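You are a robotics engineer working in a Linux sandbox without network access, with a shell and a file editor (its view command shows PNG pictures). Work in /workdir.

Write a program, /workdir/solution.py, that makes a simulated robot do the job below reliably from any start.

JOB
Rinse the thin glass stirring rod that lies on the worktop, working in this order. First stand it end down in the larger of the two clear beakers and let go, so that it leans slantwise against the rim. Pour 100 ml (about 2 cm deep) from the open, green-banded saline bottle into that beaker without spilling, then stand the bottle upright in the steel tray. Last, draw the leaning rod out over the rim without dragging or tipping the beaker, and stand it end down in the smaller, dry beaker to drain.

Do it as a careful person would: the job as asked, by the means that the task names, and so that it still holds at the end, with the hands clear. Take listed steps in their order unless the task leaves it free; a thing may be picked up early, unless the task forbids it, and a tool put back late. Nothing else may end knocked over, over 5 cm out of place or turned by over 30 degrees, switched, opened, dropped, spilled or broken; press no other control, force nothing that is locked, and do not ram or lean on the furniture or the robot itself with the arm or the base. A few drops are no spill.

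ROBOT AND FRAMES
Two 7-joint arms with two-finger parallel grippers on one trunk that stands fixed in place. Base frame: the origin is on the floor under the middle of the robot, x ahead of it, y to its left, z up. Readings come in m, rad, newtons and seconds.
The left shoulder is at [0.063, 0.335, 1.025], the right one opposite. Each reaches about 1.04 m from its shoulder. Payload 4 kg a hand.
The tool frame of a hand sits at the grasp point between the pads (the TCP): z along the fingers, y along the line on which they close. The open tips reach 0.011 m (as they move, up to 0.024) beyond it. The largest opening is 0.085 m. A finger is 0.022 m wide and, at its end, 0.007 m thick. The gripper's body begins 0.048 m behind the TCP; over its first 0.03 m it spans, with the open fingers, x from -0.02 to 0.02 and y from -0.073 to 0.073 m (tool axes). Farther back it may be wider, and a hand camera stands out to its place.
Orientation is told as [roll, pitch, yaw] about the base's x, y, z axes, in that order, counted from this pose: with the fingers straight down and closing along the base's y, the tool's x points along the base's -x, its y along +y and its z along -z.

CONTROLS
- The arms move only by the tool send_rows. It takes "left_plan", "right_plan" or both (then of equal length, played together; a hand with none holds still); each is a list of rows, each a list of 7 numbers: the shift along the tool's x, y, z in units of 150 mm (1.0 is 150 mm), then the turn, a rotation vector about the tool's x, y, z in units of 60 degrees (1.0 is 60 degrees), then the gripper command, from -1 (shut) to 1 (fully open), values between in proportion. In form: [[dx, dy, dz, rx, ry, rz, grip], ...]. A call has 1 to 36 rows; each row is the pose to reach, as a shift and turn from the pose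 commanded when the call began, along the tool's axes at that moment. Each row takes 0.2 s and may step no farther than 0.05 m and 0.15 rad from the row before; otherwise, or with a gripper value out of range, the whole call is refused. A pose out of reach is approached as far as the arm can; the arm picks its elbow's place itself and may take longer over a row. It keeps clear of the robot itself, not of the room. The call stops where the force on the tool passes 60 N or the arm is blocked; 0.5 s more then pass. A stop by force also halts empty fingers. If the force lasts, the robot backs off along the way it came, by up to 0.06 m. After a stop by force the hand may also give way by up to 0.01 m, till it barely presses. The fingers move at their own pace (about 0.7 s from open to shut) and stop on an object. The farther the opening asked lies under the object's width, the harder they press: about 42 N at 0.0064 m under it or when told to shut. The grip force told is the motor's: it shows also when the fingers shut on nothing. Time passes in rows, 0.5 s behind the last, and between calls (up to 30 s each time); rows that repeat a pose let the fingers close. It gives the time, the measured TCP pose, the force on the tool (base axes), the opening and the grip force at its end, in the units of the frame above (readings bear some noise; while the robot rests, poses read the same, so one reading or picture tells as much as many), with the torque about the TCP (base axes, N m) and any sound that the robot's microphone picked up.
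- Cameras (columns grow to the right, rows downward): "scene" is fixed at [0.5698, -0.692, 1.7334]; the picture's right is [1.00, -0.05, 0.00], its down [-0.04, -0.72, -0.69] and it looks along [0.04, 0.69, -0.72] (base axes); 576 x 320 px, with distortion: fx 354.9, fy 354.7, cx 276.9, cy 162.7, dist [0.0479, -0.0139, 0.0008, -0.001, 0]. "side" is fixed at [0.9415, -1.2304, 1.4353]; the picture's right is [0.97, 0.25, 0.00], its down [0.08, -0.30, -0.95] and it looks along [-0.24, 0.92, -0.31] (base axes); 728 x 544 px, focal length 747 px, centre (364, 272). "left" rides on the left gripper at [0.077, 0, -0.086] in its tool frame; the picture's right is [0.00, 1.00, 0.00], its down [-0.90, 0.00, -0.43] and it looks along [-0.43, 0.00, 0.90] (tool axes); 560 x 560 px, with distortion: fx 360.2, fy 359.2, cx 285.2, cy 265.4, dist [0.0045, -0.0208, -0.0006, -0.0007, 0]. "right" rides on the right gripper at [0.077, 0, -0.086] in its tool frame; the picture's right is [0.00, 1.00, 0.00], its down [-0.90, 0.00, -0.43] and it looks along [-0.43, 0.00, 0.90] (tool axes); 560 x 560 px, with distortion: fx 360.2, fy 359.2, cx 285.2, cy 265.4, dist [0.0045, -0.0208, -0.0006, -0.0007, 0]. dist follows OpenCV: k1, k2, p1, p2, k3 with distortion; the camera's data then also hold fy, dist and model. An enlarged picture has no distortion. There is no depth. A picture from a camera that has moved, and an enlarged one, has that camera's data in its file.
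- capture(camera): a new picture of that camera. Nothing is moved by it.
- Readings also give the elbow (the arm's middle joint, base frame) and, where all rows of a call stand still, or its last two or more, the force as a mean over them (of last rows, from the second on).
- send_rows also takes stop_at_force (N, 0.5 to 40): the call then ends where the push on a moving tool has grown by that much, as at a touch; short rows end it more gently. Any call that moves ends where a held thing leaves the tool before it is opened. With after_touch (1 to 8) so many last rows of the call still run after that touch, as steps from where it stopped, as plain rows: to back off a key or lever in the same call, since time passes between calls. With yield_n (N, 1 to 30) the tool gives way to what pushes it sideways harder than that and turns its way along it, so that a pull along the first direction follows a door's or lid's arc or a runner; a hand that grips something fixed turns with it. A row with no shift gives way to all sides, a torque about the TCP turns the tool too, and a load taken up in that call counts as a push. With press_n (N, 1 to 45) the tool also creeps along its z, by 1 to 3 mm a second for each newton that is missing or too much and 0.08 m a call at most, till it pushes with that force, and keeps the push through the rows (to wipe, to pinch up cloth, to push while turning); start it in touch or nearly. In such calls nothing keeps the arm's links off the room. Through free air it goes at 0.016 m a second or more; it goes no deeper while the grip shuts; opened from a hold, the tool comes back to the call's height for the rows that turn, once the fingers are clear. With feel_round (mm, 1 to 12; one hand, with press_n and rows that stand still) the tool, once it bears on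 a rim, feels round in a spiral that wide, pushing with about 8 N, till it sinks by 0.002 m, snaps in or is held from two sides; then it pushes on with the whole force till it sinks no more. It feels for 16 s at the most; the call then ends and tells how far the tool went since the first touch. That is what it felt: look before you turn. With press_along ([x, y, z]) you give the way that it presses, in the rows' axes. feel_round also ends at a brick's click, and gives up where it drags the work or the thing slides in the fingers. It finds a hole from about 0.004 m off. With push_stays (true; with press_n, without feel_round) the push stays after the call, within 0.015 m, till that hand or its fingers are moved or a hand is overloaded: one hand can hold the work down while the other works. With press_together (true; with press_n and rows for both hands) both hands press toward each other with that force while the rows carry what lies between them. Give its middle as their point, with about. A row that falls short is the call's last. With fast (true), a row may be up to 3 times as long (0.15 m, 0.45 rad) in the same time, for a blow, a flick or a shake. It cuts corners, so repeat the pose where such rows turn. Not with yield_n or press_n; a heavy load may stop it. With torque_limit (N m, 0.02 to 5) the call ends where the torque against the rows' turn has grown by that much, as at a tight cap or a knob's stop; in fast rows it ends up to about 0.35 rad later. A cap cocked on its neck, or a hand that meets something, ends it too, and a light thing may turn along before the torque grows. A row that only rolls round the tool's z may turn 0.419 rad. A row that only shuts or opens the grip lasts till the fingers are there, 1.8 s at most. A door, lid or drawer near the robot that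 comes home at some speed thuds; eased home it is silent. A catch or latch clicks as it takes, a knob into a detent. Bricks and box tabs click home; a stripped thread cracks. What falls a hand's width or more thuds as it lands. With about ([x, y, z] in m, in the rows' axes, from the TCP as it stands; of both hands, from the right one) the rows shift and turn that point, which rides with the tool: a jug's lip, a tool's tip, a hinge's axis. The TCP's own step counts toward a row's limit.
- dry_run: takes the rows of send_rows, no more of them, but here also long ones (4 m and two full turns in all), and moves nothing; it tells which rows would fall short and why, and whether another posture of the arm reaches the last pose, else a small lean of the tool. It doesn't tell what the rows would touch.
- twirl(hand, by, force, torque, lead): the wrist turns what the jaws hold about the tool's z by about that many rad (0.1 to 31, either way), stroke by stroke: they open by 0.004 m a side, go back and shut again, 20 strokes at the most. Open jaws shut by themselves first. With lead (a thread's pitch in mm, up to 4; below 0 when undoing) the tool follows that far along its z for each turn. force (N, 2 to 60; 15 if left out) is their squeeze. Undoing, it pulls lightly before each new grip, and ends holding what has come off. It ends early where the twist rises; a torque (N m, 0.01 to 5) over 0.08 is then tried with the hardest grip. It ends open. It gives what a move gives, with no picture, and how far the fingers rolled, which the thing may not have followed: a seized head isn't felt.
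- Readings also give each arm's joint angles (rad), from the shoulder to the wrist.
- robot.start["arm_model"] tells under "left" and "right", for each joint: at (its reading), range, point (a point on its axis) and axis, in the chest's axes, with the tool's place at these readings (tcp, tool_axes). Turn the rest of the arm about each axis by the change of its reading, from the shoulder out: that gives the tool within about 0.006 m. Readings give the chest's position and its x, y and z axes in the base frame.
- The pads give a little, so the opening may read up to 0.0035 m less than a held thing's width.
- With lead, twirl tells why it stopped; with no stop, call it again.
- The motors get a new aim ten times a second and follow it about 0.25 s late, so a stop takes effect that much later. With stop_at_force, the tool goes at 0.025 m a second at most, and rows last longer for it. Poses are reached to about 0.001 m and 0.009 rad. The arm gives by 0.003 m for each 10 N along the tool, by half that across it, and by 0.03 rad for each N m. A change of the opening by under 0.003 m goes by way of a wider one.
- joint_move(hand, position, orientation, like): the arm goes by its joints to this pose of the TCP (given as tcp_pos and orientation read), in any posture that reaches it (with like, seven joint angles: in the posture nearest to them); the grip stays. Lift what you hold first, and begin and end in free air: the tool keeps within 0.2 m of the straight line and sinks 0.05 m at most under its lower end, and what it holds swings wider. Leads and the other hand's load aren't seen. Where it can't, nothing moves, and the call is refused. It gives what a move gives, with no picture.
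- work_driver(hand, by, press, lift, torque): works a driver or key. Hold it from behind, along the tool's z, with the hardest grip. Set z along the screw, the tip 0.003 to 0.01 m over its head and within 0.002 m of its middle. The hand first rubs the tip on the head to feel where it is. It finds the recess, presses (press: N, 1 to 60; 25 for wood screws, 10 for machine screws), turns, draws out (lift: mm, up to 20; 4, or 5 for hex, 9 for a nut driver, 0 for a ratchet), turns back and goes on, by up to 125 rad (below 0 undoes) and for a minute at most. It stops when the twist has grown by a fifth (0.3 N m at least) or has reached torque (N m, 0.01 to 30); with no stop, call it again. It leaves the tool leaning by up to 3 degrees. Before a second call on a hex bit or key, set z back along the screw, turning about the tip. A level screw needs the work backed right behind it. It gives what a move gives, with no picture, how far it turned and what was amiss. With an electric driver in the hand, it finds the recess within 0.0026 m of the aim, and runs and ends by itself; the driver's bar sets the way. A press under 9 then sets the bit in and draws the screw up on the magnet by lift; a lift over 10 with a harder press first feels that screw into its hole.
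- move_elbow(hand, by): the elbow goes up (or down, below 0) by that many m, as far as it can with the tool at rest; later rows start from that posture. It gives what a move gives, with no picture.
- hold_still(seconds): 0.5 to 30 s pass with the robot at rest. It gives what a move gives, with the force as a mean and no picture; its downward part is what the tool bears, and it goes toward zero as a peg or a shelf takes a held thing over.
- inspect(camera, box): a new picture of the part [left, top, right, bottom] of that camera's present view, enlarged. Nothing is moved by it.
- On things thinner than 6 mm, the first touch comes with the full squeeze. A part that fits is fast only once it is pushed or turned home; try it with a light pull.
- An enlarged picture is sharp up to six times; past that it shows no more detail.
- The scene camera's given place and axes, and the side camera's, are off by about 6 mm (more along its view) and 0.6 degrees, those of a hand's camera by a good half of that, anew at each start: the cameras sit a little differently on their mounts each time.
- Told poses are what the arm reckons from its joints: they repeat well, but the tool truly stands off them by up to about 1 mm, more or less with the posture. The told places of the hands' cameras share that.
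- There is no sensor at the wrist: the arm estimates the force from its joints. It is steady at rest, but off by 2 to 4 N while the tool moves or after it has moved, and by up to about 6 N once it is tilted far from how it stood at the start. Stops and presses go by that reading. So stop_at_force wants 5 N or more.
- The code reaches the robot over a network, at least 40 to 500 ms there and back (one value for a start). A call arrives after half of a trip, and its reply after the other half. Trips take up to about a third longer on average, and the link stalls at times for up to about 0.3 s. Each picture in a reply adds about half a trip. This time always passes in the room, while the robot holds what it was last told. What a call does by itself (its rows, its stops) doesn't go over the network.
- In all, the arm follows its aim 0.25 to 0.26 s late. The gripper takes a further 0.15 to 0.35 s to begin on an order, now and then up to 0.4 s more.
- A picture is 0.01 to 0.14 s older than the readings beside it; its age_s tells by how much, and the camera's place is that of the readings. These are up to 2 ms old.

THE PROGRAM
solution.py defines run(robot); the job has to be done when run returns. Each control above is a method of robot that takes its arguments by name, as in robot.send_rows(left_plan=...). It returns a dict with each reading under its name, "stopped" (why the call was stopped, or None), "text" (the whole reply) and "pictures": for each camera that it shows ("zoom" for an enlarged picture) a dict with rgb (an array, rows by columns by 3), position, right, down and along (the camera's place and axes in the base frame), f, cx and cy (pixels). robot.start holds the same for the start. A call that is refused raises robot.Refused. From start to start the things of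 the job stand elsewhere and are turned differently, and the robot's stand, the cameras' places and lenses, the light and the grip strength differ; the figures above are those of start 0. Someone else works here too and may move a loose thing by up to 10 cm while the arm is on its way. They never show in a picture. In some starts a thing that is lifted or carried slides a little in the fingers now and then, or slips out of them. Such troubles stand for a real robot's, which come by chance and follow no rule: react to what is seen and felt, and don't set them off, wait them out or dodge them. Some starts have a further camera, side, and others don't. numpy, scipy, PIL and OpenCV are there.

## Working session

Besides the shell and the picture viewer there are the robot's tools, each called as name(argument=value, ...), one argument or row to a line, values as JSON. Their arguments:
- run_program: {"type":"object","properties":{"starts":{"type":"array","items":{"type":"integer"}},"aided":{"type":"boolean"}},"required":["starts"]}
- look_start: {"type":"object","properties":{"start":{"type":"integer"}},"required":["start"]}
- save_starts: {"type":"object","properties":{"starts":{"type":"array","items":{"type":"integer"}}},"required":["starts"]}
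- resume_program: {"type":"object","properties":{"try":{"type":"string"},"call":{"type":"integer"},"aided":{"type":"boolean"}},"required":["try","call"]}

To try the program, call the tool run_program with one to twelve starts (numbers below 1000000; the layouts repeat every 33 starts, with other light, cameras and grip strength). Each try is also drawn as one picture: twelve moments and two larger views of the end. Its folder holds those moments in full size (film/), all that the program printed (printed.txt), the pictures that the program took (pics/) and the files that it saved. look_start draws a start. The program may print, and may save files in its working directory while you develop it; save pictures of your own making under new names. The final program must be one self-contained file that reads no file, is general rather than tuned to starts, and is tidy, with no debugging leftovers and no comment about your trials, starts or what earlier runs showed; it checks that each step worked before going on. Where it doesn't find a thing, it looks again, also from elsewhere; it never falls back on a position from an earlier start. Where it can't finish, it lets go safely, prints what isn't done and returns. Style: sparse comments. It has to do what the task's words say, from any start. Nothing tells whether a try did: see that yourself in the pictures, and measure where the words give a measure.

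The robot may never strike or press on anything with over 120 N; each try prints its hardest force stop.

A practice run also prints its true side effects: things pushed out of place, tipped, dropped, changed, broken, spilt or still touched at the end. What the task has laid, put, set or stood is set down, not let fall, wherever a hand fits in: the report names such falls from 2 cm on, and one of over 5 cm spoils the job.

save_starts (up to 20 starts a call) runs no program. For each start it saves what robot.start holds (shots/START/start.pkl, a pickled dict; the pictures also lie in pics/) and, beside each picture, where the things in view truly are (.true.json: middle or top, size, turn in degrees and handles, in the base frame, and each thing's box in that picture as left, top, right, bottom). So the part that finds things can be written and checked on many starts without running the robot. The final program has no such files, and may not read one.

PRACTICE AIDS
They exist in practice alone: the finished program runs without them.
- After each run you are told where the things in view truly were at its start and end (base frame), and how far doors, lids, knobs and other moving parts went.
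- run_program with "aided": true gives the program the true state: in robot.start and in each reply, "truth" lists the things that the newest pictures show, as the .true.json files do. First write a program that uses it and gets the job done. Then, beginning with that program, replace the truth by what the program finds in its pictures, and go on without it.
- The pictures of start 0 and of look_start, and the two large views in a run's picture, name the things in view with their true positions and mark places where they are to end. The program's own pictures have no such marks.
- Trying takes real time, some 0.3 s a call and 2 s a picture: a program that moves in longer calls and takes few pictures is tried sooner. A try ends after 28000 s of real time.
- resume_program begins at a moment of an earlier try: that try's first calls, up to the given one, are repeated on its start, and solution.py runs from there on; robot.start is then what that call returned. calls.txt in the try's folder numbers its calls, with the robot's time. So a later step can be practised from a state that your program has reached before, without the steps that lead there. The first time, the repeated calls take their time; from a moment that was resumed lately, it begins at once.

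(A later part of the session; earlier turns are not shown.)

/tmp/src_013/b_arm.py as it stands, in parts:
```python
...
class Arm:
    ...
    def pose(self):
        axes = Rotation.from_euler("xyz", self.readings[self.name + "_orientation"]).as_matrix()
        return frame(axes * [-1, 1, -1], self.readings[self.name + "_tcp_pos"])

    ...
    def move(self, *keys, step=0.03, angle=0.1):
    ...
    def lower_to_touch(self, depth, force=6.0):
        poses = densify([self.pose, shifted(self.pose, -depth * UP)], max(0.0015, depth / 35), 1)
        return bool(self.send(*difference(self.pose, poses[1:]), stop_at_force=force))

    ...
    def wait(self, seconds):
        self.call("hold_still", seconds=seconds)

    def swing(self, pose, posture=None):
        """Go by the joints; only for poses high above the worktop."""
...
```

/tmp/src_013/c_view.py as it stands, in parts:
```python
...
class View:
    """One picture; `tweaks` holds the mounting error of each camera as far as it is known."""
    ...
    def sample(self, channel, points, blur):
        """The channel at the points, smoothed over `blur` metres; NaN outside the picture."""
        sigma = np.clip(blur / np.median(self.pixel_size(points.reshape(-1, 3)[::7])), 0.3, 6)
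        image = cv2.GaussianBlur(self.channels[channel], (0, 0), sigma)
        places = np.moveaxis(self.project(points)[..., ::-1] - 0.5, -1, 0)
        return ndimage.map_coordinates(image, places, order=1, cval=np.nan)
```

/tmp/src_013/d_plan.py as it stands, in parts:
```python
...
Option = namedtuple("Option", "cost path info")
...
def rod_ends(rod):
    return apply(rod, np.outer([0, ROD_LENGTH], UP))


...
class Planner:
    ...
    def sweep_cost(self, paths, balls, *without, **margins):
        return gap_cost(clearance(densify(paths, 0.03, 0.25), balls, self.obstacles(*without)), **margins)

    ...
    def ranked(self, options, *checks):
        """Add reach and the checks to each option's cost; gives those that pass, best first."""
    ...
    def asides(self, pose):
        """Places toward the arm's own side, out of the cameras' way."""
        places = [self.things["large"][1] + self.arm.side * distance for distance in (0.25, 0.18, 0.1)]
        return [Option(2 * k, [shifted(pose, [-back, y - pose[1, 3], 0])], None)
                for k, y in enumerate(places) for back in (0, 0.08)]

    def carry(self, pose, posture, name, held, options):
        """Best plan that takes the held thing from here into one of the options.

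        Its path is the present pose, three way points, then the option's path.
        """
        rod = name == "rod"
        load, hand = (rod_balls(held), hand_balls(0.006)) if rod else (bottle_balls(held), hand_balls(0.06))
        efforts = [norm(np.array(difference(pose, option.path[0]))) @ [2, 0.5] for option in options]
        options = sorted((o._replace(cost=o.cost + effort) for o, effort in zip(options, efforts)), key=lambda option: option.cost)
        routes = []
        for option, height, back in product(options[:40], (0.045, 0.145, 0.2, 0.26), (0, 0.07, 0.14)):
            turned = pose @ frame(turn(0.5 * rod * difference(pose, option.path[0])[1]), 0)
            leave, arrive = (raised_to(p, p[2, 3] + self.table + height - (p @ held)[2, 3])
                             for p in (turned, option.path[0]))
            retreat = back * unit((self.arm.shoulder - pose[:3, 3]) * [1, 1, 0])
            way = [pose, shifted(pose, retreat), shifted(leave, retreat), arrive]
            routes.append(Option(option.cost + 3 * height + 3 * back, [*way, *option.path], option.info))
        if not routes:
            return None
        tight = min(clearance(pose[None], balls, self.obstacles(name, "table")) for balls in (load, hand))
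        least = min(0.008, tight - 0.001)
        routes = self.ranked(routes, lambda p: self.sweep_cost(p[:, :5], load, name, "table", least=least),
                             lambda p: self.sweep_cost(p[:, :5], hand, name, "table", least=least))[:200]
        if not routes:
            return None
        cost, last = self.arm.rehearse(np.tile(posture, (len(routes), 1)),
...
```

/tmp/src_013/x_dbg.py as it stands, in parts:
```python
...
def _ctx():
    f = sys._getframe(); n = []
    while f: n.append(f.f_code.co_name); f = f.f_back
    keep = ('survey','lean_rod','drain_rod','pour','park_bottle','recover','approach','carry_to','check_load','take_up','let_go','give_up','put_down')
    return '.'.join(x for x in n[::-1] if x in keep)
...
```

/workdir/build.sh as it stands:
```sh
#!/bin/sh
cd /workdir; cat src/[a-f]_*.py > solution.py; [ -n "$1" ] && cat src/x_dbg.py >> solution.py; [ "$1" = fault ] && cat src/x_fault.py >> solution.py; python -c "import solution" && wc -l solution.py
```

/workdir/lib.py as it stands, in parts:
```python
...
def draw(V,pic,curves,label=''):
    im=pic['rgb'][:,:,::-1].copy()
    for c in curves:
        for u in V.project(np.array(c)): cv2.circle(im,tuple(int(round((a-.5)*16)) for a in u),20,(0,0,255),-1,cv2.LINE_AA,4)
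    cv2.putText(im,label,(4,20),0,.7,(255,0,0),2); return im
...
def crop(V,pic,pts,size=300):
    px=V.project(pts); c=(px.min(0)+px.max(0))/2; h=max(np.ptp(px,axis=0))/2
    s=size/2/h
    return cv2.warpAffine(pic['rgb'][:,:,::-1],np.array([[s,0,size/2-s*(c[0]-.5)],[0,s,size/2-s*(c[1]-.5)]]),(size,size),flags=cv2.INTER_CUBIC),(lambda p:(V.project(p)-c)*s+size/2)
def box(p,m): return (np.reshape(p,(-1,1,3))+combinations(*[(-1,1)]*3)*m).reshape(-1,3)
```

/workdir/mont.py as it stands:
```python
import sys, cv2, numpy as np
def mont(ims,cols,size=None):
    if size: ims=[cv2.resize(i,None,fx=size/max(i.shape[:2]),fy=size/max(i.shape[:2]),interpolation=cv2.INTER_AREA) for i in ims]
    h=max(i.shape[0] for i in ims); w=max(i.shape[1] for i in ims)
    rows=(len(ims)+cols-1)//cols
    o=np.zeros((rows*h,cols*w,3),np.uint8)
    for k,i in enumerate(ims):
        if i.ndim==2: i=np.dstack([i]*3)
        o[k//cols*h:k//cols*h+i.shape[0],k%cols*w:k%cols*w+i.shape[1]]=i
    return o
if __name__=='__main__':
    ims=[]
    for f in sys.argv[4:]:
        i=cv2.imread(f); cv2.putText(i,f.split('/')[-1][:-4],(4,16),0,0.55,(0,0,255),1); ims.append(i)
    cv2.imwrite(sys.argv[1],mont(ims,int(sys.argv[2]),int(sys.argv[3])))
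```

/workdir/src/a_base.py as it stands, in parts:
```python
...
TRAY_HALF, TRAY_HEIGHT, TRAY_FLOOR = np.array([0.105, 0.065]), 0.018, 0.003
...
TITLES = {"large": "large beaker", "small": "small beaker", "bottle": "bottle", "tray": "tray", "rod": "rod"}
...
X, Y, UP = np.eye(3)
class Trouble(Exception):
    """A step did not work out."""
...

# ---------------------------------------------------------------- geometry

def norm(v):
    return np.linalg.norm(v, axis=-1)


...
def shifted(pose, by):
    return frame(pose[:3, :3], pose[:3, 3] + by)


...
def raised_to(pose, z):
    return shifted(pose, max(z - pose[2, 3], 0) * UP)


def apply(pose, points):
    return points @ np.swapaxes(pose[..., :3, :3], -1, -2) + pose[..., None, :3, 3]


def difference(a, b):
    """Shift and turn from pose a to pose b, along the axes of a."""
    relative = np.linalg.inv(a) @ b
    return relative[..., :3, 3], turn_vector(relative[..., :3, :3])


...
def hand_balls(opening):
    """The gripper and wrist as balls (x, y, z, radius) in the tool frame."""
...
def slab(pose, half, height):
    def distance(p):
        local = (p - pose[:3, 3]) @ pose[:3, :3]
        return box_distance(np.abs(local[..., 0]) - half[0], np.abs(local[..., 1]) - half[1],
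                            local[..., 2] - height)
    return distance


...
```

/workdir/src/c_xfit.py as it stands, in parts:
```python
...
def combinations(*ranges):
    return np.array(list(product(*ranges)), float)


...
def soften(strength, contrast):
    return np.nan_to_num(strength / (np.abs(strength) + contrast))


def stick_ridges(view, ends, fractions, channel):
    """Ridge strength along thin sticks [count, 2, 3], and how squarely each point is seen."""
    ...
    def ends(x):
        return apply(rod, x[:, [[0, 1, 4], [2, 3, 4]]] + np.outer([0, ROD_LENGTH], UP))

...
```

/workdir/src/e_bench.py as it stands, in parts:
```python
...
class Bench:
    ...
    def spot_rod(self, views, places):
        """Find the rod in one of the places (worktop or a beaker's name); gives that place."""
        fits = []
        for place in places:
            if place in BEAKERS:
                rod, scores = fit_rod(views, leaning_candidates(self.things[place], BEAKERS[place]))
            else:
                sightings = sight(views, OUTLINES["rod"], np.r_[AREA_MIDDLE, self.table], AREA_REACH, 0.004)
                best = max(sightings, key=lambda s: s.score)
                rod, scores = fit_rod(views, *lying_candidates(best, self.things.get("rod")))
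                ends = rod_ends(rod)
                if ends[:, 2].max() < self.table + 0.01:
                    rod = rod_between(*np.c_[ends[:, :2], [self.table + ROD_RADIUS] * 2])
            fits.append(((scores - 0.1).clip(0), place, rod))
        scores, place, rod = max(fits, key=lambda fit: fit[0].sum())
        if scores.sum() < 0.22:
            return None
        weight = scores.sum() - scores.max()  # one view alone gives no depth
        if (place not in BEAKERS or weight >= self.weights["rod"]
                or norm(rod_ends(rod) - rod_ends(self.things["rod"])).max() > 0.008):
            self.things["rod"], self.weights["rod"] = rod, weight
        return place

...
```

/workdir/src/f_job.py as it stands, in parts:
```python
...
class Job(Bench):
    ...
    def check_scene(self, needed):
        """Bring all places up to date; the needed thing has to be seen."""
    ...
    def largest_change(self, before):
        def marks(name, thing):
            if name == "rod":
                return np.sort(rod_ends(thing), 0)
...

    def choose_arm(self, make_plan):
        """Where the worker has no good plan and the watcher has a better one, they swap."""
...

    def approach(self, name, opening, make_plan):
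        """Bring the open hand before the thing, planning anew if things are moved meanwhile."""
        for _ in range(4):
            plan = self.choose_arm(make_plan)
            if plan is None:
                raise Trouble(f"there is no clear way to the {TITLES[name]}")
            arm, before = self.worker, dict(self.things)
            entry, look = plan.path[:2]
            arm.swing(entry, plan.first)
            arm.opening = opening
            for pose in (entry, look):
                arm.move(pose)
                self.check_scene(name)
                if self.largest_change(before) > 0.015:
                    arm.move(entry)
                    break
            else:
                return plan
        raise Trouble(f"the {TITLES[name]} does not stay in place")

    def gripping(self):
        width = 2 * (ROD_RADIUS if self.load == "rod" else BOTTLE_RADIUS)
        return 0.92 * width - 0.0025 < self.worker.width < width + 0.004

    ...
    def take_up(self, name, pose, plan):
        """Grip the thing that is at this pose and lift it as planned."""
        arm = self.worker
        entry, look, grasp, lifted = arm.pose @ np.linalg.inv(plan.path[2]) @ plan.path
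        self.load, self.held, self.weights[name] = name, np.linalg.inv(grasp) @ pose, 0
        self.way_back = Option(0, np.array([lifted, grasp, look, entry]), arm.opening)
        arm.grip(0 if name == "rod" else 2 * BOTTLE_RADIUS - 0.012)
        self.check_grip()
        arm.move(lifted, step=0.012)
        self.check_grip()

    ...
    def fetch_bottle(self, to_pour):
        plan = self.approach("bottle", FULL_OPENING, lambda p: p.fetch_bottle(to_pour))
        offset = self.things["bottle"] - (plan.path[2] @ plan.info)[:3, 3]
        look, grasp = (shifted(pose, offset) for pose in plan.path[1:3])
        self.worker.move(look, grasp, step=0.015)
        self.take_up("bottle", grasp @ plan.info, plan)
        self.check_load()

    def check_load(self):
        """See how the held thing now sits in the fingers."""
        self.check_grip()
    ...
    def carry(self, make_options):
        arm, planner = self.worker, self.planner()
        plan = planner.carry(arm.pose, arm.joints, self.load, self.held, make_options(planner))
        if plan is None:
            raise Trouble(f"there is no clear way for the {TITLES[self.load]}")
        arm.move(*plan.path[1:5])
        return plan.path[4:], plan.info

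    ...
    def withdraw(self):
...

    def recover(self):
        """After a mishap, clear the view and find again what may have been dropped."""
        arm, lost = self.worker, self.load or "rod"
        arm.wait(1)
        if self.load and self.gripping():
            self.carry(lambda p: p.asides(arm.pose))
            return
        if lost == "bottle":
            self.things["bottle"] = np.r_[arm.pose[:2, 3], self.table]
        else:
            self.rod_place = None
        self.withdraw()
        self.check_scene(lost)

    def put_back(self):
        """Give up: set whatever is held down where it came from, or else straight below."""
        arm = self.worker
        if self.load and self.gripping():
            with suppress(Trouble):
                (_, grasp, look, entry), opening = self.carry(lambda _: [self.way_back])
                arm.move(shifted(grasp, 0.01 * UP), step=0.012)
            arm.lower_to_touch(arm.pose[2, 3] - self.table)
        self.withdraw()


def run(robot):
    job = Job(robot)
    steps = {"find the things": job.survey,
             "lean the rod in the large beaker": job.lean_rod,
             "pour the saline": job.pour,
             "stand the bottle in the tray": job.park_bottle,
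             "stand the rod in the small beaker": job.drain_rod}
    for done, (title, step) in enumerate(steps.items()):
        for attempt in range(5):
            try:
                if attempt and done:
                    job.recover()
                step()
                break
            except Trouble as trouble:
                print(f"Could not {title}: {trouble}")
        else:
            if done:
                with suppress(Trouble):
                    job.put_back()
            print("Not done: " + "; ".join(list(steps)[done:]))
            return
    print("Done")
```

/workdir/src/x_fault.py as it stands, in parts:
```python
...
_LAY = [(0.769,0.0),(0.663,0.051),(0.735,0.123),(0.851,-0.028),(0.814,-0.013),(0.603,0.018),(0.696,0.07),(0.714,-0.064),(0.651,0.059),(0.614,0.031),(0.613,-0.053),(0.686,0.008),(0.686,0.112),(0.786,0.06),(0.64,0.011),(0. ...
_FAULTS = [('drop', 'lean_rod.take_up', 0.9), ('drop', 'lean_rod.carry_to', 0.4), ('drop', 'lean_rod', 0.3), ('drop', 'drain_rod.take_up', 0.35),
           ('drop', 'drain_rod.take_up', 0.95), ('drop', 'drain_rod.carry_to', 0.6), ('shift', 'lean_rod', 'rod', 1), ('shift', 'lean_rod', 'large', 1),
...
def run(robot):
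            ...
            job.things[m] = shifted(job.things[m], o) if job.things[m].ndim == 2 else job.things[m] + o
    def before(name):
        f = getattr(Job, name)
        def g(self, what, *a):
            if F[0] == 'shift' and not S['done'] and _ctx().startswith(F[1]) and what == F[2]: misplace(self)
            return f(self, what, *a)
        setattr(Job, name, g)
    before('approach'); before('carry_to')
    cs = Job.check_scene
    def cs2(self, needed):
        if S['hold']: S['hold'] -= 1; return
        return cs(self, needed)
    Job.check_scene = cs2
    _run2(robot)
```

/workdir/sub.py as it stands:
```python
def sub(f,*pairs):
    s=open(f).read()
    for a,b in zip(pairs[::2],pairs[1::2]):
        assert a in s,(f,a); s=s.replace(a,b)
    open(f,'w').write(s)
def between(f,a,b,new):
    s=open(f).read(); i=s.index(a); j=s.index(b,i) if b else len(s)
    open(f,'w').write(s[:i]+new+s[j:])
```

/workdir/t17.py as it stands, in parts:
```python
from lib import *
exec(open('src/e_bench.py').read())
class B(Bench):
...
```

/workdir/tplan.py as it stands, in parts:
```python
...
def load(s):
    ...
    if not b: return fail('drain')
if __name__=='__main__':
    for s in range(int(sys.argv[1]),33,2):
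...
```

```bash
cd /workdir && python - <<'E'
from sub import *
sub('src/a_base.py','''# ---------------------------------------------------------------- geometry''','''class PoorGrip(Trouble):
    """The step cannot be done with the thing held as it is."""


# ---------------------------------------------------------------- geometry''')
sub('src/e_bench.py','''                ends = rod_ends(rod)
                if ends[:, 2].max() < self.table + 0.01:
''','''                ends = rod_ends(rod)
                over_tray = slab(self.things["tray"], TRAY_HALF, 1)(np.linspace(*ends)).min() < 0
                if not over_tray or ends[:, 2].max() < self.table + 0.01:
''')
sub('src/d_plan.py','''        places = [self.things["large"][1] + self.arm.side * distance for distance in (0.25, 0.18, 0.1)]
''','''        pose = raised_to(pose, self.table + 0.15)
        places = [self.things["large"][1] + self.arm.side * distance for distance in (0.25, 0.18, 0.1)]
''','''    def carry(self, pose, posture''','''    def returns(self, name, path, slip):
        """Ways to where the held thing was taken, if possible with its slip made up for."""
        options = [Option(0, path @ slip, None), Option(5, path, None)]
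        return self.ranked(options, lambda p: self.sweep_cost(p, hand_balls(self.arm.width), name, least=-0.005))

    def carry(self, pose, posture''',
'''        options = sorted((o._replace(cost=o.cost + effort) for o, effort in zip(options, efforts)), key=lambda option: option.cost)
''','''        options = [option._replace(cost=option.cost + effort) for option, effort in zip(options, efforts)]
        options.sort(key=lambda option: option.cost)
''','''            routes.append(Option(option.cost + 3 * height + 3 * back, [*way, *option.path], option.info))
''','''            detour = back + (3 * abs(height - 0.2) if rod else height)
            routes.append(Option(option.cost + 3 * detour, [*way, *option.path], option.info))
''')
between('src/f_job.py','    def approach(','    def gripping','''    def approach(self, name, opening, make_plan):
        """Bring the open hand before the thing, planning anew if things are moved meanwhile."""
        for attempt in range(5):
            plan = self.choose_arm(make_plan)
            if plan is None:
                raise Trouble(f"there is no clear way to the {TITLES[name]}")
            arm, before = self.worker, dict(self.things)
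            entry, look = plan.path[:2]
            arm.swing(entry, plan.first)
            arm.opening = opening
            for way in ([entry], [look]) if attempt < 2 else ([entry, look],):
                arm.move(*way)
                self.check_scene(name)
                if self.largest_change(before) > 0.015:
                    arm.move(entry)
                    break
            else:
                return plan
        raise Trouble(f"the {TITLES[name]} does not stay in place")

''')
sub('src/f_job.py','''        entry, look, grasp, lifted = arm.pose @ np.linalg.inv(plan.path[2]) @ plan.path
''','''        grasp, lifted = arm.pose @ np.linalg.inv(plan.path[2]) @ plan.path[2:]
''','''        self.way_back = Option(0, np.array([lifted, grasp, look, entry]), arm.opening)
''','''        self.way_back = np.array([lifted, grasp]), self.held
''','''        self.take_up("bottle", grasp @ plan.info, plan)
        self.check_load()
''','''        self.take_up("bottle", grasp @ plan.info, plan)
        self.check_load()
        if norm(difference(plan.info, self.held)[0]) > 0.016:
            raise PoorGrip("the bottle slid in the fingers")
''','''            raise Trouble(f"there is no clear way for the {TITLES[self.load]}")''','''            raise PoorGrip(f"there is no clear way for the {TITLES[self.load]}")''')
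between('src/f_job.py','    def recover(',None,'''    def put_back(self):
        """Lower the held thing to where it came from, or else to what is straight below."""
        arm, (path, held) = self.worker, self.way_back
        with suppress(PoorGrip):
            (_, rest), _ = self.carry(lambda p: p.returns(self.load, path, held @ np.linalg.inv(self.held)))
            arm.move(shifted(rest, 0.012 * UP), step=0.012)
        arm.lower_to_touch(arm.pose[2, 3] - self.table)

    def recover(self, trouble):
        """After a mishap, clear the view, or let go and find the thing again."""
        arm, lost = self.worker, self.load or "rod"
        arm.wait(1)
        if self.load and self.gripping():
            if not isinstance(trouble, PoorGrip):
                self.carry(lambda p: p.asides(arm.pose))
                return
            self.put_back()
        if lost == "bottle":
            self.things["bottle"] = np.r_[arm.pose[:2, 3], self.table]
        else:
            self.rod_place = None
        self.withdraw()
        self.check_scene(lost)

    def give_up(self):
        if self.load and self.gripping():
            self.put_back()
        self.withdraw()


def run(robot):
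    job = Job(robot)
    steps = {"find the things": job.survey,
             "lean the rod in the large beaker": job.lean_rod,
             "pour the saline": job.pour,
             "stand the bottle in the tray": job.park_bottle,
             "stand the rod in the small beaker": job.drain_rod}
    for done, (title, step) in enumerate(steps.items()):
        troubles = []
        while len(troubles) < 6:
            try:
                if troubles and done:
                    job.recover(troubles[-1])
                step()
                break
            except Trouble as trouble:
                print(f"Could not {title}: {trouble}")
                troubles.append(trouble)
        else:
            if done:
                with suppress(Trouble):
                    job.give_up()
            print("Not done: " + "; ".join(list(steps)[done:]))
            return
    print("Done")
''')
E
grep -n "way_back" src/*.py; grep -v " pic \|sight " runs/015_start129/trace.txt | grep -B2 -A3 "TRUTH lab" | tail -22 | cut -c1-170
```

```text
src/f_job.py:20:        self.load = self.held = self.way_back = None
src/f_job.py:99:        self.way_back = np.array([lifted, grasp]), self.held
src/f_job.py:279:        arm, (path, held) = self.worker, self.way_back
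   TRUTH waste beaker [ 0.728 -0.042  0.927] yaw -133.0 tilt 0 [0.87, 0.985] in tool [-0.382  0.108  0.271]
   TRUTH saline bottle [0.696 0.1   0.941] yaw -168.0 tilt 0 [0.87, 1.013] in tool [-0.35   0.25   0.257]
   TRUTH lab beaker [0.8   0.075 0.917] yaw -10.0 tilt 0 [0.87, 0.965] in tool [-0.454  0.225  0.281]
3 t16 joint_move left survey [0.5804, 0.3152, 1.2151] w 0.0852 F [-0.7, -0.7, -1.8]  
5 t19 joint_move left survey [0.4524, 0.1846, 1.2218] w 0.0852 F [-1.8, 1.0, -0.3]  
7 t24 joint_move left survey [0.4627, 0.41, 1.3923] w 0.0852 F [-0.7, -0.5, -1.1]  
--
53 t137 send_rows right pour [0.719, 0.155, 0.9403] w 0.0852 F [0.6, -1.2, -0.2]  
   TRUTH saline bottle [0.751 0.085 0.941] yaw 155.0 tilt 0 [0.87, 1.013] in tool [0.01  0.07  0.031]
   TRUTH lab beaker [0.812 0.066 0.917] yaw 1.0 tilt 0 [0.87, 0.965] in tool [0.007 0.088 0.096]
54 t138 send_rows right pour.take_up [0.7196, 0.1558, 0.9412] w 0.0484 F [0.5, -2.0, -0.9]  
PRINT Could not pour the saline: the bottle is not in the hand
55 t140 hold_still right recover [0.7196, 0.1558, 0.9411] w 0.0484 F [0.7, -2.0, -1.1]  
```

```bash
cd /workdir && python - <<'E'
from sub import *
between('src/f_job.py','    def put_back(','    def recover(','''    def put_back(self):
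        """Lower the held thing to where it came from, or else to what is straight below."""
        arm, (path, held) = self.worker, self.way_back
        try:
            (_, rest), _ = self.carry(lambda p: p.returns(self.load, path, held @ np.linalg.inv(self.held)))
        except PoorGrip:
            rest = None
        if self.load == "rod" and rest is not None:
            arm.move(shifted(rest, 0.003 * UP), step=0.01)
        else:
            arm.lower_to_touch(arm.pose[2, 3] - self.table)

''')
sub('src/x_fault.py',"_FAULTS = [('drop', 'lean_rod.take_up', 0.9), ('drop', 'lean_rod.carry_to', 0.4), ('drop', 'lean_rod', 0.3),","_FAULTS = [('noway', 'lean_rod'), ('noway', 'drain_rod'), ('noway', 'park_bottle'),",
"    cs = Job.check_scene\n","""    jc = Job.carry
    def jc2(self, m):
        if F[0] == 'noway' and not S['done'] and _ctx().startswith(F[1]): S['done'] = True; m = lambda p: []
        return jc(self, m)
    Job.carry = jc2
    cs = Job.check_scene
""")
E
./build.sh fault
```

```text
1601 solution.py
```

run_program(
  starts=[112,113,122,132,133,134],
  aided=true,
)

```text
start 112: the program ran to its end; ended at 366 s after 173 calls; force stops 0; side effects: none; picture: runs/016_start112/film.png
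truly, at the start (base frame, m): glass stirring rod middle [0.7, -0.13, 0.873], turned 180.0 degrees; waste beaker middle [0.786, 0.06, 0.927], turned -10.0 degrees; saline bottle middle [0.659, 0.205, 0.941], turned -117.0 degrees; spare steel tray top [0.817, -0.164, 0.873], turned -68.0 degrees; lab beaker middle [0.885, 0.173, 0.917], turned -123.0 degrees
truly, at the end (base frame, m): glass stirring rod middle [0.861, 0.16, 0.96], turned -56.0 degrees; waste beaker middle [0.779, 0.061, 0.927], turned -1.0 degrees; saline bottle middle [0.814, -0.162, 0.945], turned -109.0 degrees; spare steel tray top [0.817, -0.164, 0.873], turned -68.0 degrees; lab beaker middle [0.885, 0.173, 0.917], turned -123.0 degrees; water dispenser pump middle [0.837, 0.31, 1.075], slid to -0.0 (shut 0.0, open 0.024); water dispenser bottle middle [0.85, 0.31, 0.958], turned 180.0 degrees; bottle cap middle [0.97, 0.13, 0.878], turned 180.0 degrees; measuring cylinder middle [1.07, 0.2, 0.995], turned 180.0 degrees; funnel middle [1.05, 0.0, 0.932], turned 180.0 degrees; spare steel tray middle [0.817, -0.164, 0.879], turned -68.0 degrees
truly, parts that move: water dispenser pump slides from 0 (shut) to 24 (open) mm: -0 at the start, -0 to -0 on the way, -0 at the end; right checking bench door turns from 0 (shut) to 108 (open) degrees: 0 at the start, 0 to 0 on the way, 0 at the end
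HARNESS ('shift', 'pour', 'bottle', 2)
Could not pour the saline: the right arm stopped: stopped in row 8 (right hand): the arm was blocked (hand on something outside); the commanded pose is now the measured one
In the beaker: 49 ml
In the beaker: 89 ml
In the beaker: 106 ml
Could not stand the rod in the small beaker: there is no clear way to the rod
Done

start 113: the program ran to its end; ended at 370 s after 182 calls; force stops 0; side effects: none; picture: runs/016_start113/film.png
truly, at the start (base frame, m): glass stirring rod middle [0.65, -0.18, 0.873], turned 180.0 degrees; waste beaker middle [0.64, 0.011, 0.927], turned 76.0 degrees; saline bottle middle [0.675, 0.269, 0.941], turned -20.0 degrees; spare steel tray top [0.746, -0.313, 0.873], turned -86.0 degrees; lab beaker middle [0.832, 0.113, 0.917], turned -171.0 degrees
truly, at the end (base frame, m): glass stirring rod middle [0.843, 0.092, 0.959], turned 23.0 degrees; waste beaker middle [0.64, 0.011, 0.927], turned 76.0 degrees; saline bottle middle [0.749, -0.314, 0.945], turned -67.0 degrees; spare steel tray top [0.746, -0.313, 0.873], turned -86.0 degrees; lab beaker middle [0.832, 0.113, 0.917], turned -171.0 degrees; water dispenser pump middle [0.787, 0.26, 1.075], slid to -0.0 (shut 0.0, open 0.024); water dispenser bottle middle [0.8, 0.26, 0.958], turned 180.0 degrees; bottle cap middle [0.92, 0.08, 0.878], turned 180.0 degrees; measuring cylinder middle [1.02, 0.15, 0.995], turned 180.0 degrees; funnel middle [1.0, -0.05, 0.932], turned 180.0 degrees
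truly, parts that move: water dispenser pump slides from 0 (shut) to 24 (open) mm: -0 at the start, -0 to -0 on the way, -0 at the end; right checking bench door turns from 0 (shut) to 108 (open) degrees: 0 at the start, 0 to 0 on the way, 0 at the end; dial turns from 0 (shut) to 355 (open) degrees: 0 at the start, 0 to 0 on the way, 0 at the end
HARNESS ('drop', 'pour.take_up', 0.9)
Could not pour the saline: the bottle slid in the fingers
In the beaker: 45 ml
In the beaker: 91 ml
In the beaker: 97 ml
Done

start 122: the program ran to its end; ended at 312 s after 151 calls; force stops 0; side effects: none; picture: runs/016_start122/film.png
truly, at the start (base frame, m): glass stirring rod middle [0.7, -0.18, 0.873], turned 180.0 degrees; waste beaker middle [0.741, 0.001, 0.927], turned 7.0 degrees; saline bottle middle [0.672, 0.257, 0.941], turned 13.0 degrees; spare steel tray top [0.833, -0.2, 0.873], turned -170.0 degrees; lab beaker middle [0.84, 0.125, 0.917], turned -132.0 degrees
truly, at the end (base frame, m): glass stirring rod middle [0.851, 0.102, 0.96], turned -19.0 degrees; waste beaker middle [0.741, 0.001, 0.927], turned 7.0 degrees; saline bottle middle [0.835, -0.197, 0.945], turned 24.0 degrees; spare steel tray top [0.833, -0.2, 0.873], turned -170.0 degrees; lab beaker middle [0.84, 0.125, 0.917], turned -132.0 degrees; water dispenser pump middle [0.837, 0.26, 1.075], slid to -0.0 (shut 0.0, open 0.024); water dispenser bottle middle [0.85, 0.26, 0.958], turned 180.0 degrees; bottle cap middle [0.97, 0.08, 0.878], turned 180.0 degrees; measuring cylinder middle [1.07, 0.15, 0.995], turned 180.0 degrees; funnel middle [1.05, -0.05, 0.932], turned 180.0 degrees; spare steel tray middle [0.833, -0.2, 0.879], turned -170.0 degrees
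truly, parts that move: water dispenser pump slides from 0 (shut) to 24 (open) mm: -0 at the start, -0 to -0 on the way, -0 at the end; right checking bench door turns from 0 (shut) to 108 (open) degrees: 0 at the start, 0 to 0 on the way, 0 at the end
HARNESS ('shift', 'lean_rod', 'rod', 1)
In the beaker: 28 ml
In the beaker: 110 ml
Done

start 132: the program ran to its end; ended at 361 s after 205 calls; force stops 0; side effects: none; picture: runs/016_start132/film.png
truly, at the start (base frame, m): glass stirring rod middle [0.7, -0.18, 0.873], turned 180.0 degrees; waste beaker middle [0.769, 0.0, 0.927], turned -178.0 degrees; saline bottle middle [0.888, -0.064, 0.941], turned -154.0 degrees; spare steel tray top [0.9, -0.222, 0.873], turned -90.0 degrees; lab beaker middle [0.962, 0.148, 0.917], turned 2.0 degrees
truly, at the end (base frame, m): glass stirring rod middle [0.968, 0.123, 0.959], turned 7.0 degrees; waste beaker middle [0.769, 0.0, 0.927], turned -178.0 degrees; saline bottle middle [0.902, -0.223, 0.945], turned 138.0 degrees; spare steel tray top [0.9, -0.222, 0.873], turned -90.0 degrees; lab beaker middle [0.962, 0.148, 0.917], turned 2.0 degrees; water dispenser pump middle [0.837, 0.26, 1.075], slid to -0.0 (shut 0.0, open 0.024); measuring cylinder middle [1.07, 0.15, 0.995], turned 180.0 degrees; water dispenser bottle middle [0.85, 0.26, 0.958], turned 180.0 degrees; bottle cap middle [0.97, 0.08, 0.878], turned 180.0 degrees; funnel middle [1.05, -0.05, 0.932], turned 180.0 degrees; spare steel tray middle [0.9, -0.222, 0.879], turned -90.0 degrees
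truly, parts that move: water dispenser pump slides from 0 (shut) to 24 (open) mm: -0 at the start, -0 to -0 on the way, -0 at the end; right checking bench door turns from 0 (shut) to 108 (open) degrees: 0 at the start, 0 to 0 on the way, 0 at the end
HARNESS ('noway', 'lean_rod')
Could not lean the rod in the large beaker: there is no clear way for the rod
Could not pour the saline: the right arm stopped: stopped in row 9 (right hand): the held thing left the tool; the commanded pose is now the measured one
In the beaker: 56 ml
In the beaker: 91 ml
In the beaker: 104 ml
Done

start 133: the program ran to its end; ended at 377 s after 179 calls; force stops 0; side effects: none; picture: runs/016_start133/film.png
truly, at the start (base frame, m): glass stirring rod middle [0.65, -0.13, 0.873], turned 180.0 degrees; waste beaker middle [0.663, 0.051, 0.927], turned 155.0 degrees; saline bottle middle [0.73, 0.182, 0.941], turned 17.0 degrees; spare steel tray top [0.85, -0.172, 0.873], turned -90.0 degrees; lab beaker middle [0.822, 0.17, 0.917], turned 180.0 degrees
truly, at the end (base frame, m): glass stirring rod middle [0.832, 0.148, 0.959], turned -27.0 degrees; waste beaker middle [0.663, 0.051, 0.927], turned 155.0 degrees; saline bottle middle [0.848, -0.174, 0.945], turned 86.0 degrees; spare steel tray top [0.85, -0.172, 0.873], turned -90.0 degrees; lab beaker middle [0.822, 0.17, 0.917], turned 180.0 degrees; water dispenser pump middle [0.787, 0.31, 1.075], slid to -0.0 (shut 0.0, open 0.024); water dispenser bottle middle [0.8, 0.31, 0.958], turned 180.0 degrees; bottle cap middle [0.92, 0.13, 0.878], turned 180.0 degrees; measuring cylinder middle [1.02, 0.2, 0.995], turned 180.0 degrees; funnel middle [1.0, 0.0, 0.932], turned 180.0 degrees; spare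 steel tray middle [0.85, -0.172, 0.879], turned -90.0 degrees
truly, parts that move: water dispenser pump slides from 0 (shut) to 24 (open) mm: -0 at the start, -0 to -0 on the way, -0 at the end; right checking bench door turns from 0 (shut) to 108 (open) degrees: 0 at the start, 0 to 0 on the way, 0 at the end; dial turns from 0 (shut) to 355 (open) degrees: 0 at the start, 0 to 0 on the way, 0 at the end
HARNESS ('noway', 'drain_rod')
In the beaker: 58 ml
In the beaker: 93 ml
In the beaker: 96 ml
Could not stand the rod in the small beaker: there is no clear way for the rod
Done

start 134: the program ran to its end; ended at 334 s after 185 calls; force stops 0; side effects: none; picture: runs/016_start134/film.png
truly, at the start (base frame, m): glass stirring rod middle [0.7, -0.13, 0.873], turned 180.0 degrees; waste beaker middle [0.735, 0.123, 0.927], turned -68.0 degrees; saline bottle middle [0.666, 0.248, 0.941], turned 153.0 degrees; spare steel tray top [0.837, -0.318, 0.873], turned 98.0 degrees; lab beaker middle [0.856, 0.19, 0.917], turned -13.0 degrees
truly, at the end (base frame, m): glass stirring rod middle [0.852, 0.165, 0.959], turned -76.0 degrees; waste beaker middle [0.735, 0.122, 0.927], turned -66.0 degrees; saline bottle middle [0.84, -0.315, 0.945], turned 152.0 degrees; spare steel tray top [0.837, -0.318, 0.873], turned 98.0 degrees; lab beaker middle [0.856, 0.19, 0.917], turned -13.0 degrees; water dispenser pump middle [0.837, 0.31, 1.075], slid to -0.0 (shut 0.0, open 0.024); water dispenser bottle middle [0.85, 0.31, 0.958], turned 180.0 degrees; bottle cap middle [0.97, 0.13, 0.878], turned 180.0 degrees; measuring cylinder middle [1.07, 0.2, 0.995], turned 180.0 degrees; funnel middle [1.05, 0.0, 0.932], turned 180.0 degrees
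truly, parts that move: water dispenser pump slides from 0 (shut) to 24 (open) mm: -0 at the start, -0 to -0 on the way, -0 at the end; right checking bench door turns from 0 (shut) to 108 (open) degrees: 0 at the start, 0 to 0 on the way, 0 at the end; dial turns from 0 (shut) to 355 (open) degrees: 0 at the start, 0 to 0 on the way, 0 at the end
HARNESS ('noway', 'park_bottle')
In the beaker: 57 ml
In the beaker: 90 ml
In the beaker: 97 ml
Could not stand the bottle in the tray: there is no clear way for the bottle
Done
```

```bash
cd /workdir && python ev.py '016_*' | cut -c1-420; echo == 112; sed -n '/park_bottle.let_go/,$p' runs/016_start112/trace.txt | grep -v "sight " | grep -v "pic [0-9]* \(left\|scene\)" | cut -c1-190 | head -48; echo == 122;  sed -n '/pour.take_up/,/park_bottle/p' runs/016_start122/trace.txt | grep "fit_held_bottle\|PRINT\|carry [0-9]\|TRUTH saline\|liquid" | cut -c1-150
```

```text
016_start112 #52 stopped in row 8 (right hand): the arm was blocked (hand on something  | #52 SHIFT bottle [1. 3. 1.] tilt 2 | !!pour the saline: the right arm stopped: stopped in row 8 (right hand): the arm was blocked (hand on something outside); the commanded pose is now the measured one | #55 SHIFT bottle [-1. -3. -1.] tilt 0 | 49 ml | 89 ml | 106 ml | !!stand the rod in the small beaker: there is no clear way to
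016_start113 !!pour the saline: the bottle slid in the fingers | #82 SLIDE bottle [20.  0. -5.] | 45 ml | 91 ml | 97 ml | Done
016_start122 #86 SLIDE bottle [-4. -1.  1.] | 28 ml | 110 ml | #107 SLIDE bottle [-9.  0.  1.] | Done
016_start132 !!lean the rod in the large beaker: there is no clear way for the rod | #91 stopped in row 9 (right hand): the held thing left the tool; the comma | !!pour the saline: the right arm stopped: stopped in row 9 (right hand): the held thing left the tool; the commanded pose is now the measured one | 56 ml | 91 ml | 104 ml | Done
016_start133 58 ml | 93 ml | 96 ml | !!stand the rod in the small beaker: there is no clear way for the rod | Done
016_start134 57 ml | 90 ml | 97 ml | !!stand the bottle in the tray: there is no clear way for the bottle | Done
== 112
132 t302 send_rows right park_bottle.let_go [0.8133, -0.1623, 0.9469] w 0.0848 F [-4.0, -1.4, -2.1]  
   TRUTH saline bottle [ 0.814 -0.162  0.945] yaw -109.0 tilt 0 [0.874, 1.017] in tool [-0.002 -0.     0.001]
133 t304 send_rows right park_bottle.let_go [0.7426, -0.1613, 0.9721] w 0.0848 F [-2.5, -2.3, -2.5]  
134 pic 73 right 360 park_bottle
      record MOVED bottle [ 0.813 -0.159  0.872] w 0.93 0.0s
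137 t310 send_rows right park_bottle [0.7424, -0.1622, 1.1786] w 0.0848 F [-3.5, -2.3, -2.9]  
      fetch_rod right None 0.0s
      fetch_rod left None 0.0s
PRINT Could not stand the rod in the small beaker: there is no clear way to the rod
138 t311 hold_still right recover [0.7426, -0.1626, 1.1781] w 0.0848 F [-3.5, -2.0, -2.0]  
139 t313 send_rows right recover [0.7426, -0.1626, 1.1781] w 0.0848 F [-3.6, -2.0, -1.9]  
140 pic 76 right 360 recover
      record MOVED bottle [ 0.814 -0.159  0.872] w 1.19 0.0s
      fit_rod [0.156 0.38  0.021] mid [ 0.865 -0.079  0.872] dir [-0.414  0.91   0.019] 0.3s
      fit_rod [-0.01   0.474  0.152] mid [0.782 0.045 0.96 ] dir [-0.004 -0.53   0.848] 0.3s
      fit_rod [ 0.     0.217 -0.011] mid [0.903 0.165 0.957] dir [ 0.465 -0.293  0.835] 0.3s
      fetch_rod right 1.5 z [ 0.363  0.807 -0.465] 0.6s
143 t323 joint_move right drain_rod.approach [0.756, -0.0511, 1.1795] w 0.0848 F [-1.9, -1.8, -5.1]  
144 t325 send_rows right drain_rod.approach [0.7559, -0.0503, 1.1792] w 0.0356 F [-2.0, -2.6, -4.6]  
145 pic 79 right 360 drain_rod.approach
      fit_rod [0.004 0.573 0.168] mid [0.782 0.046 0.96 ] dir [ 0.004 -0.528  0.849] 0.5s
148 t330 send_rows right drain_rod.approach [0.7547, -0.0512, 1.0567] w 0.0356 F [-3.8, -2.1, -3.0]  
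149 pic 82 right 360 drain_rod.approach
      fit_rod [0.149 0.584 0.154] mid [0.782 0.045 0.96 ] dir [ 0.021 -0.548  0.836] 0.5s
152 t336 send_rows right drain_rod [0.7798, 0.002, 1.0253] w 0.0356 F [-2.4, -2.6, -3.5]  
153 t338 send_rows right drain_rod.take_up [0.7798, 0.0015, 1.025] w 0.0056 F [-2.7, -2.5, -3.2]  
   TRUTH glass stirring rod [0.779 0.042 0.96 ] yaw -31.0 tilt 32 [0.874, 1.047] in tool [-0.044 -0.001  0.063]
   TRUTH waste beaker [0.779 0.061 0.927] yaw -1.0 tilt 0 [0.87, 0.985] in tool [-0.066  0.     0.094]
154 t341 send_rows right drain_rod.take_up [0.7845, -0.0337, 1.163] w 0.0056 F [-2.0, -2.5, -5.2]  
   TRUTH glass stirring rod [0.784 0.007 1.098] yaw -31.0 tilt 32 [1.012, 1.185] in tool [-0.043 -0.     0.063]
155 pic 85 right 360 drain_rod.carry_to
      record MOVED large [0.778 0.064 0.869] w 0.21 0.0s
      carry 1.3 220 z [ 0.772  0.456 -0.443] 0.4s
158 t348 send_rows right drain_rod.carry_to [0.8097, 0.1175, 1.148] w 0.0056 F [-4.0, -1.8, -2.3]  
   TRUTH glass stirring rod [0.839 0.142 1.082] yaw -59.0 tilt 30 [0.994, 1.17] in tool [-0.043  0.     0.063]
159 pic 88 right 360 drain_rod.carry_to.check_load
   TRUTH glass stirring rod [0.838 0.144 1.079] yaw -59.0 tilt 30 [0.991, 1.168] in tool [-0.046 -0.002  0.064]
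      fit_held_rod [-0.098  0.     0.149  0.016 -0.    -0.016] -> (array([-0.103,  0.   ,  0.145,  0.012, -0.   , -0.018]), array([-0.045, -0.   ,  0.063])) 0.3s
162 pic 91 right 360 drain_rod.carry_to
      record MOVED large [0.778 0.065 0.869] w 0.28 0.0s
165 t354 send_rows right drain_rod.carry_to [0.8129, 0.1208, 1.1467] w 0.0056 F [-5.0, -2.8, -3.2]  
   TRUTH glass stirring rod [0.842 0.145 1.08 ] yaw -59.0 tilt 31 [0.993, 1.168] in tool [-0.044  0.001  0.063]
166 t356 send_rows right drain_rod [0.8331, 0.1348, 1.0331] w 0.0056 F [-4.3, -3.1, -3.9]  
   TRUTH glass stirring rod [0.862 0.16  0.967] yaw -58.0 tilt 31 [0.88, 1.055] in tool [-0.044 -0.     0.063]
167 t358 send_rows right drain_rod.let_go [0.833, 0.135, 1.0335] w 0.0347 F [-3.9, -3.5, -3.6]  
   TRUTH glass stirring rod [0.861 0.16  0.96 ] yaw -56.0 tilt 32 [0.873, 1.046] in tool [-0.051  0.     0.065]
168 t360 send_rows right drain_rod.let_go [0.7822, 0.1071, 1.061] w 0.0347 F [-2.9, -3.3, -3.3]  
169 pic 94 right 360 drain_rod
== 122
   TRUTH saline bottle [0.671 0.26  0.941] yaw 15.0 tilt 0 [0.87, 1.013] in tool [-0.     0.001  0.002]
   TRUTH saline bottle [0.669 0.26  0.969] yaw 15.0 tilt 0 [0.898, 1.041] in tool [-0.     0.001  0.002]
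      fit_held_bottle mid [ 0.     0.    -0.004] diff [-0.005 -0.     0.002  0.     0.017  0.   ] 0.2s
      carry 4.1 (-15, 45) z [ 0.338  0.764 -0.549] 0.7s
   TRUTH saline bottle [0.638 0.034 1.084] yaw 24.0 tilt 1 [1.011, 1.156] in tool [-0.     0.     0.001]
      fit_held_bottle mid [-0.     0.    -0.003] diff [ 0.001  0.    -0.001 -0.    -0.004 -0.   ] 0.3s
   TRUTH saline bottle [0.658 0.029 1.   ] yaw 45.0 tilt 59 [0.927, 1.073] in tool [-0.002  0.001  0.002]
      fit_held_bottle mid [-0.002 -0.    -0.004] diff [ 0.003  0.    -0.001 -0.    -0.052 -0.   ] 0.3s
   TRUTH saline bottle [0.652 0.031 1.006] yaw 59.0 tilt 77 [0.949, 1.063] in tool [-0.003  0.001  0.003]
   TRUTH saline bottle [0.657 0.03  0.999] yaw 45.0 tilt 58 [0.926, 1.073] in tool [-0.004  0.     0.003]
      liquid_scores left 0.65 at 0.0050 w 0.0054 0.0s
      liquid_scores scene 0.68 at 0.0068 w 0.0056 0.0s
PRINT In the beaker: 28 ml
      fit_held_bottle mid [-0.003  0.    -0.001] diff [ 0.007 -0.    -0.002 -0.    -0.074 -0.   ] 0.2s
   TRUTH saline bottle [0.655 0.029 1.003] yaw 56.0 tilt 71 [0.939, 1.066] in tool [-0.003 -0.     0.003]
   TRUTH saline bottle [0.655 0.03  1.012] yaw 71.0 tilt 86 [0.964, 1.059] in tool [-0.003 -0.     0.003]
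   TRUTH saline bottle [0.658 0.028 1.001] yaw 48.0 tilt 60 [0.929, 1.074] in tool [-0.003  0.     0.003]
      liquid_scores left 0.55 at 0.0230 w 0.0064 0.0s
      liquid_scores scene 0.70 at 0.0230 w 0.0054 0.0s
PRINT In the beaker: 110 ml
   TRUTH saline bottle [0.639 0.034 1.081] yaw 30.0 tilt 7 [1.005, 1.157] in tool [-0.004  0.     0.003]
```

```bash
cd /workdir && cat > t18.py <<'E'
from lib import *
D=[]
for d in sorted(glob.glob('runs/01[0-6]_*')):
    log=pickle.load(open(d+'/log.pkl','rb'))
    ks=[k for k,e in enumerate(log) if e[0]=='drain_rod.approach']
    if len(ks)<6: continue
    k=ks[3]; e=log[k]
    D.append(dict(run=d[5:],cam=e[1],pic=e[2],tw=log[-1][6],tool=e[4][e[1]],rod=log[k+3][5]['rod']))
pickle.dump(D,open('/tmp/draw.pkl','wb')); print(len(D))
E
python t18.py; cat > t19.py <<'E'
from lib import *
D=pickle.load(open('/tmp/draw.pkl','rb'))
def finger_centre(view,tool,opening):
    offsets=np.arange(-.009,.0091,.0002)
    pts=combinations(offsets,(-1,1),(1,-1),np.linspace(-.01,.015,8))
    P=np.c_[np.full(len(pts),-.011),pts[:,0]+pts[:,1]*(opening/2+.001*pts[:,2]),pts[:,3]]
    dark=view.sample('dark',apply(tool,P),.0004).reshape(len(offsets),2,2,-1)
    s=(dark[:,:,0]-dark[:,:,1]).mean((1,2)); return offsets[s.argmax()],s.max()
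def rod_side(view,tool,rod):
    sh=combinations(np.arange(-.006,.0061,.002),np.arange(-.012,.0121,.0004)); sh[:,0]+=sh[:,1]
    ends=rod_ends(rod)+sh[:,:,None]*tool[:3,1]
    st,sq=stick_ridges(view,ends,np.linspace(.3,1,36),'green')
    s=soften(st*(st<25),3).mean(1); b=s.argmax(); return sh[b]@[.14,.86],s[b],ends[b],sq.mean()
ims=[]
if __name__=='__main__':
  for d in D:
    V=View(d['cam'],d['pic'],d['tw']); c,cs=finger_centre(V,d['tool'],.0355); r,rs,ends,sq=rod_side(V,d['tool'],d['rod'])
    print('%s f%.1f(%.2f) r%.1f(%.2f) q%.2f => %.1f'%(d['run'][9:],c*1e3,cs,r*1e3,rs,sq,(r-c)*1e3),end=' | ')
    if rs<.3 or abs(r-c)>.003:
        im,pr=crop(V,d['pic'],box(np.array([ends[1],ends.mean(0),d['tool'][:3,3]]),.012),280)
        for p in pr(np.linspace(*ends,8)[2:]): cv2.circle(im,tuple(p.astype(int)),1,(0,0,255),-1)
        cv2.putText(im,'%s %.2f %.1f'%(d['run'][9:],rs,(r-c)*1e3),(4,16),0,.5,(255,0,0),1); ims.append(im)
  print(len(ims)); cv2.imwrite('v/a.png',mont(ims[-20:],5,280))
E
python t19.py
```

```text
63
70 f-2.0(0.78) r-5.2(0.43) q0.79 => -3.2 | 71 f0.8(0.65) r-0.0(0.57) q0.80 => -0.8 | 72 f-0.2(0.88) r0.8(0.54) q0.81 => 1.0 | 73 f2.8(1.05) r0.8(0.61) q0.79 => -2.0 | 74 f-1.0(0.87) r-0.0(0.58) q0.82 => 1.0 | 75 f1.0(1.05) r-0.0(0.52) q0.81 => -1.0 | 76 f1.0(0.99) r0.8(0.59) q0.80 => -0.2 | 77 f0.6(0.94) r0.8(0.56) q0.80 => 0.2 | 78 f0.6(0.84) r0.5(0.58) q0.80 => -0.1 | 79 f-1.4(0.62) r-0.7(0.45) q0.42 => 0.7 | 80 f3.0(0.68) r0.4(0.52) q0.81 => -2.6 | 81 f-3.0(1.05) r-0.4(0.54) q0.80 => 2.6 | 82 f0.6(0.56) r0.8(0.44) q0.16 => 0.2 | 83 f-0.6(0.82) r-0.5(0.55) q0.80 => 0.1 | 84 f0.4(0.74) r-0.0(0.50) q0.45 => -0.4 | 85 f0.8(0.81) r0.8(0.58) q0.81 => -0.0 | 86 f-0.8(0.85) r0.1(0.56) q0.81 => 0.9 | 87 f-0.8(1.03) r-0.4(0.57) q0.82 => 0.4 | 88 f0.6(0.70) r-0.5(0.40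) q0.41 => -1.1 | 89 f0.0(1.05) r-0.5(0.56) q0.80 => -0.5 | 90 f-1.0(0.89) r-1.7(0.53) q0.79 => -0.7 | 91 f-0.2(0.59) r-2.0(0.51) q0.17 => -1.8 | 92 f-0.4(1.01) r0.4(0.63) q0.80 => 0.8 | 93 f-0.2(1.03) r0.4(0.60) q0.82 => 0.6 | 94 f-0.6(0.95) r1.2(0.66) q0.79 => 1.8 | 95 f-0.4(0.92) r-0.0(0.59) q0.80 => 0.4 | 96 f1.0(0.96) r-0.4(0.63) q0.81 => -1.4 | 97 f0.4(0.88) r3.6(0.49) q0.80 => 3.2 | 98 f-0.2(0.78) r-0.6(0.52) q0.42 => -0.4 | 10117 f2.0(0.90) r0.8(0.47) q0.80 => -1.2 | 1013 f-0.6(1.03) r-0.5(0.62) q0.80 => 0.1 | 2023 f-1.0(1.01) r0.4(0.60) q0.82 => 1.4 | 3036 f-1.6(0.72) r-0.5(0.48) q0.43 => 1.1 | 4051 f-1.0(0.61) r-0.1(0.48) q0.15 => 0.9 | 5062 f-1.2(0.72) r-4.0(0.44) q0.13 => -2.8 | 6073 f4.0(0.92) r0.8(0.60) q0.80 => -3.2 | 7084 f2.4(0.88) r-0.0(0.60) q0.81 => -2.4 | 8095 f-2.2(1.02) r-0.1(0.63) q0.80 => 2.1 | 9106 f-0.6(0.93) r-0.0(0.46) q0.80 => 0.6 | 100 f1.2(1.02) r-0.0(0.60) q0.80 => -1.2 | 101 f-1.0(0.76) r-1.4(0.55) q0.42 => -0.4 | 102 f1.2(0.89) r0.8(0.53) q0.80 => -0.4 | 103 f1.0(0.90) r-5.2(0.46) q0.79 => -6.2 | 104 f-2.0(0.91) r0.8(0.57) q0.80 => 2.8 | 105 f-0.6(0.96) r-3.4(0.53) q0.80 => -2.8 | 106 f-1.6(1.05) r-1.3(0.60) q0.79 => 0.3 | 107 f0.2(0.91) r-0.0(0.56) q0.80 => -0.2 | 108 f2.8(0.64) r1.6(0.49) q0.80 => -1.2 | 109 f-2.8(0.89) r0.4(0.61) q0.80 => 3.2 | 110 f-0.6(0.74) r-0.5(0.57) q0.80 => 0.1 | 99 f1.6(0.70) r-0.6(0.47) q0.41 => -2.2 | 111 f0.4(0.90) r-0.0(0.52) q0.80 => -0.4 | 113 f-0.8(0.88) r-0.9(0.56) q0.80 => -0.1 | 114 f-0.8(1.01) r-0.8(0.56) q0.82 => -0.0 | 115 f0.0(0.59) r0.8(0.51) q0.14 => 0.8 | 128 f0.0(0.89) r-0.4(0.54) q0.80 => -0.4 | 129 f2.4(0.66) r0.6(0.44) q0.41 => -1.8 | 112 f-0.6(0.60) r4.0(0.50) q0.15 => 4.6 | 113 f-0.4(0.88) r-0.9(0.55) q0.80 => -0.5 | 122 f0.4(1.01) r0.8(0.60) q0.81 => 0.4 | 132 f0.8(1.02) r0.8(0.62) q0.81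 => -0.0 | 133 f0.6(0.79) r0.4(0.55) q0.81 => -0.2 | 134 f1.8(0.71) r-0.5(0.47) q0.42 => -2.3 | 6
```

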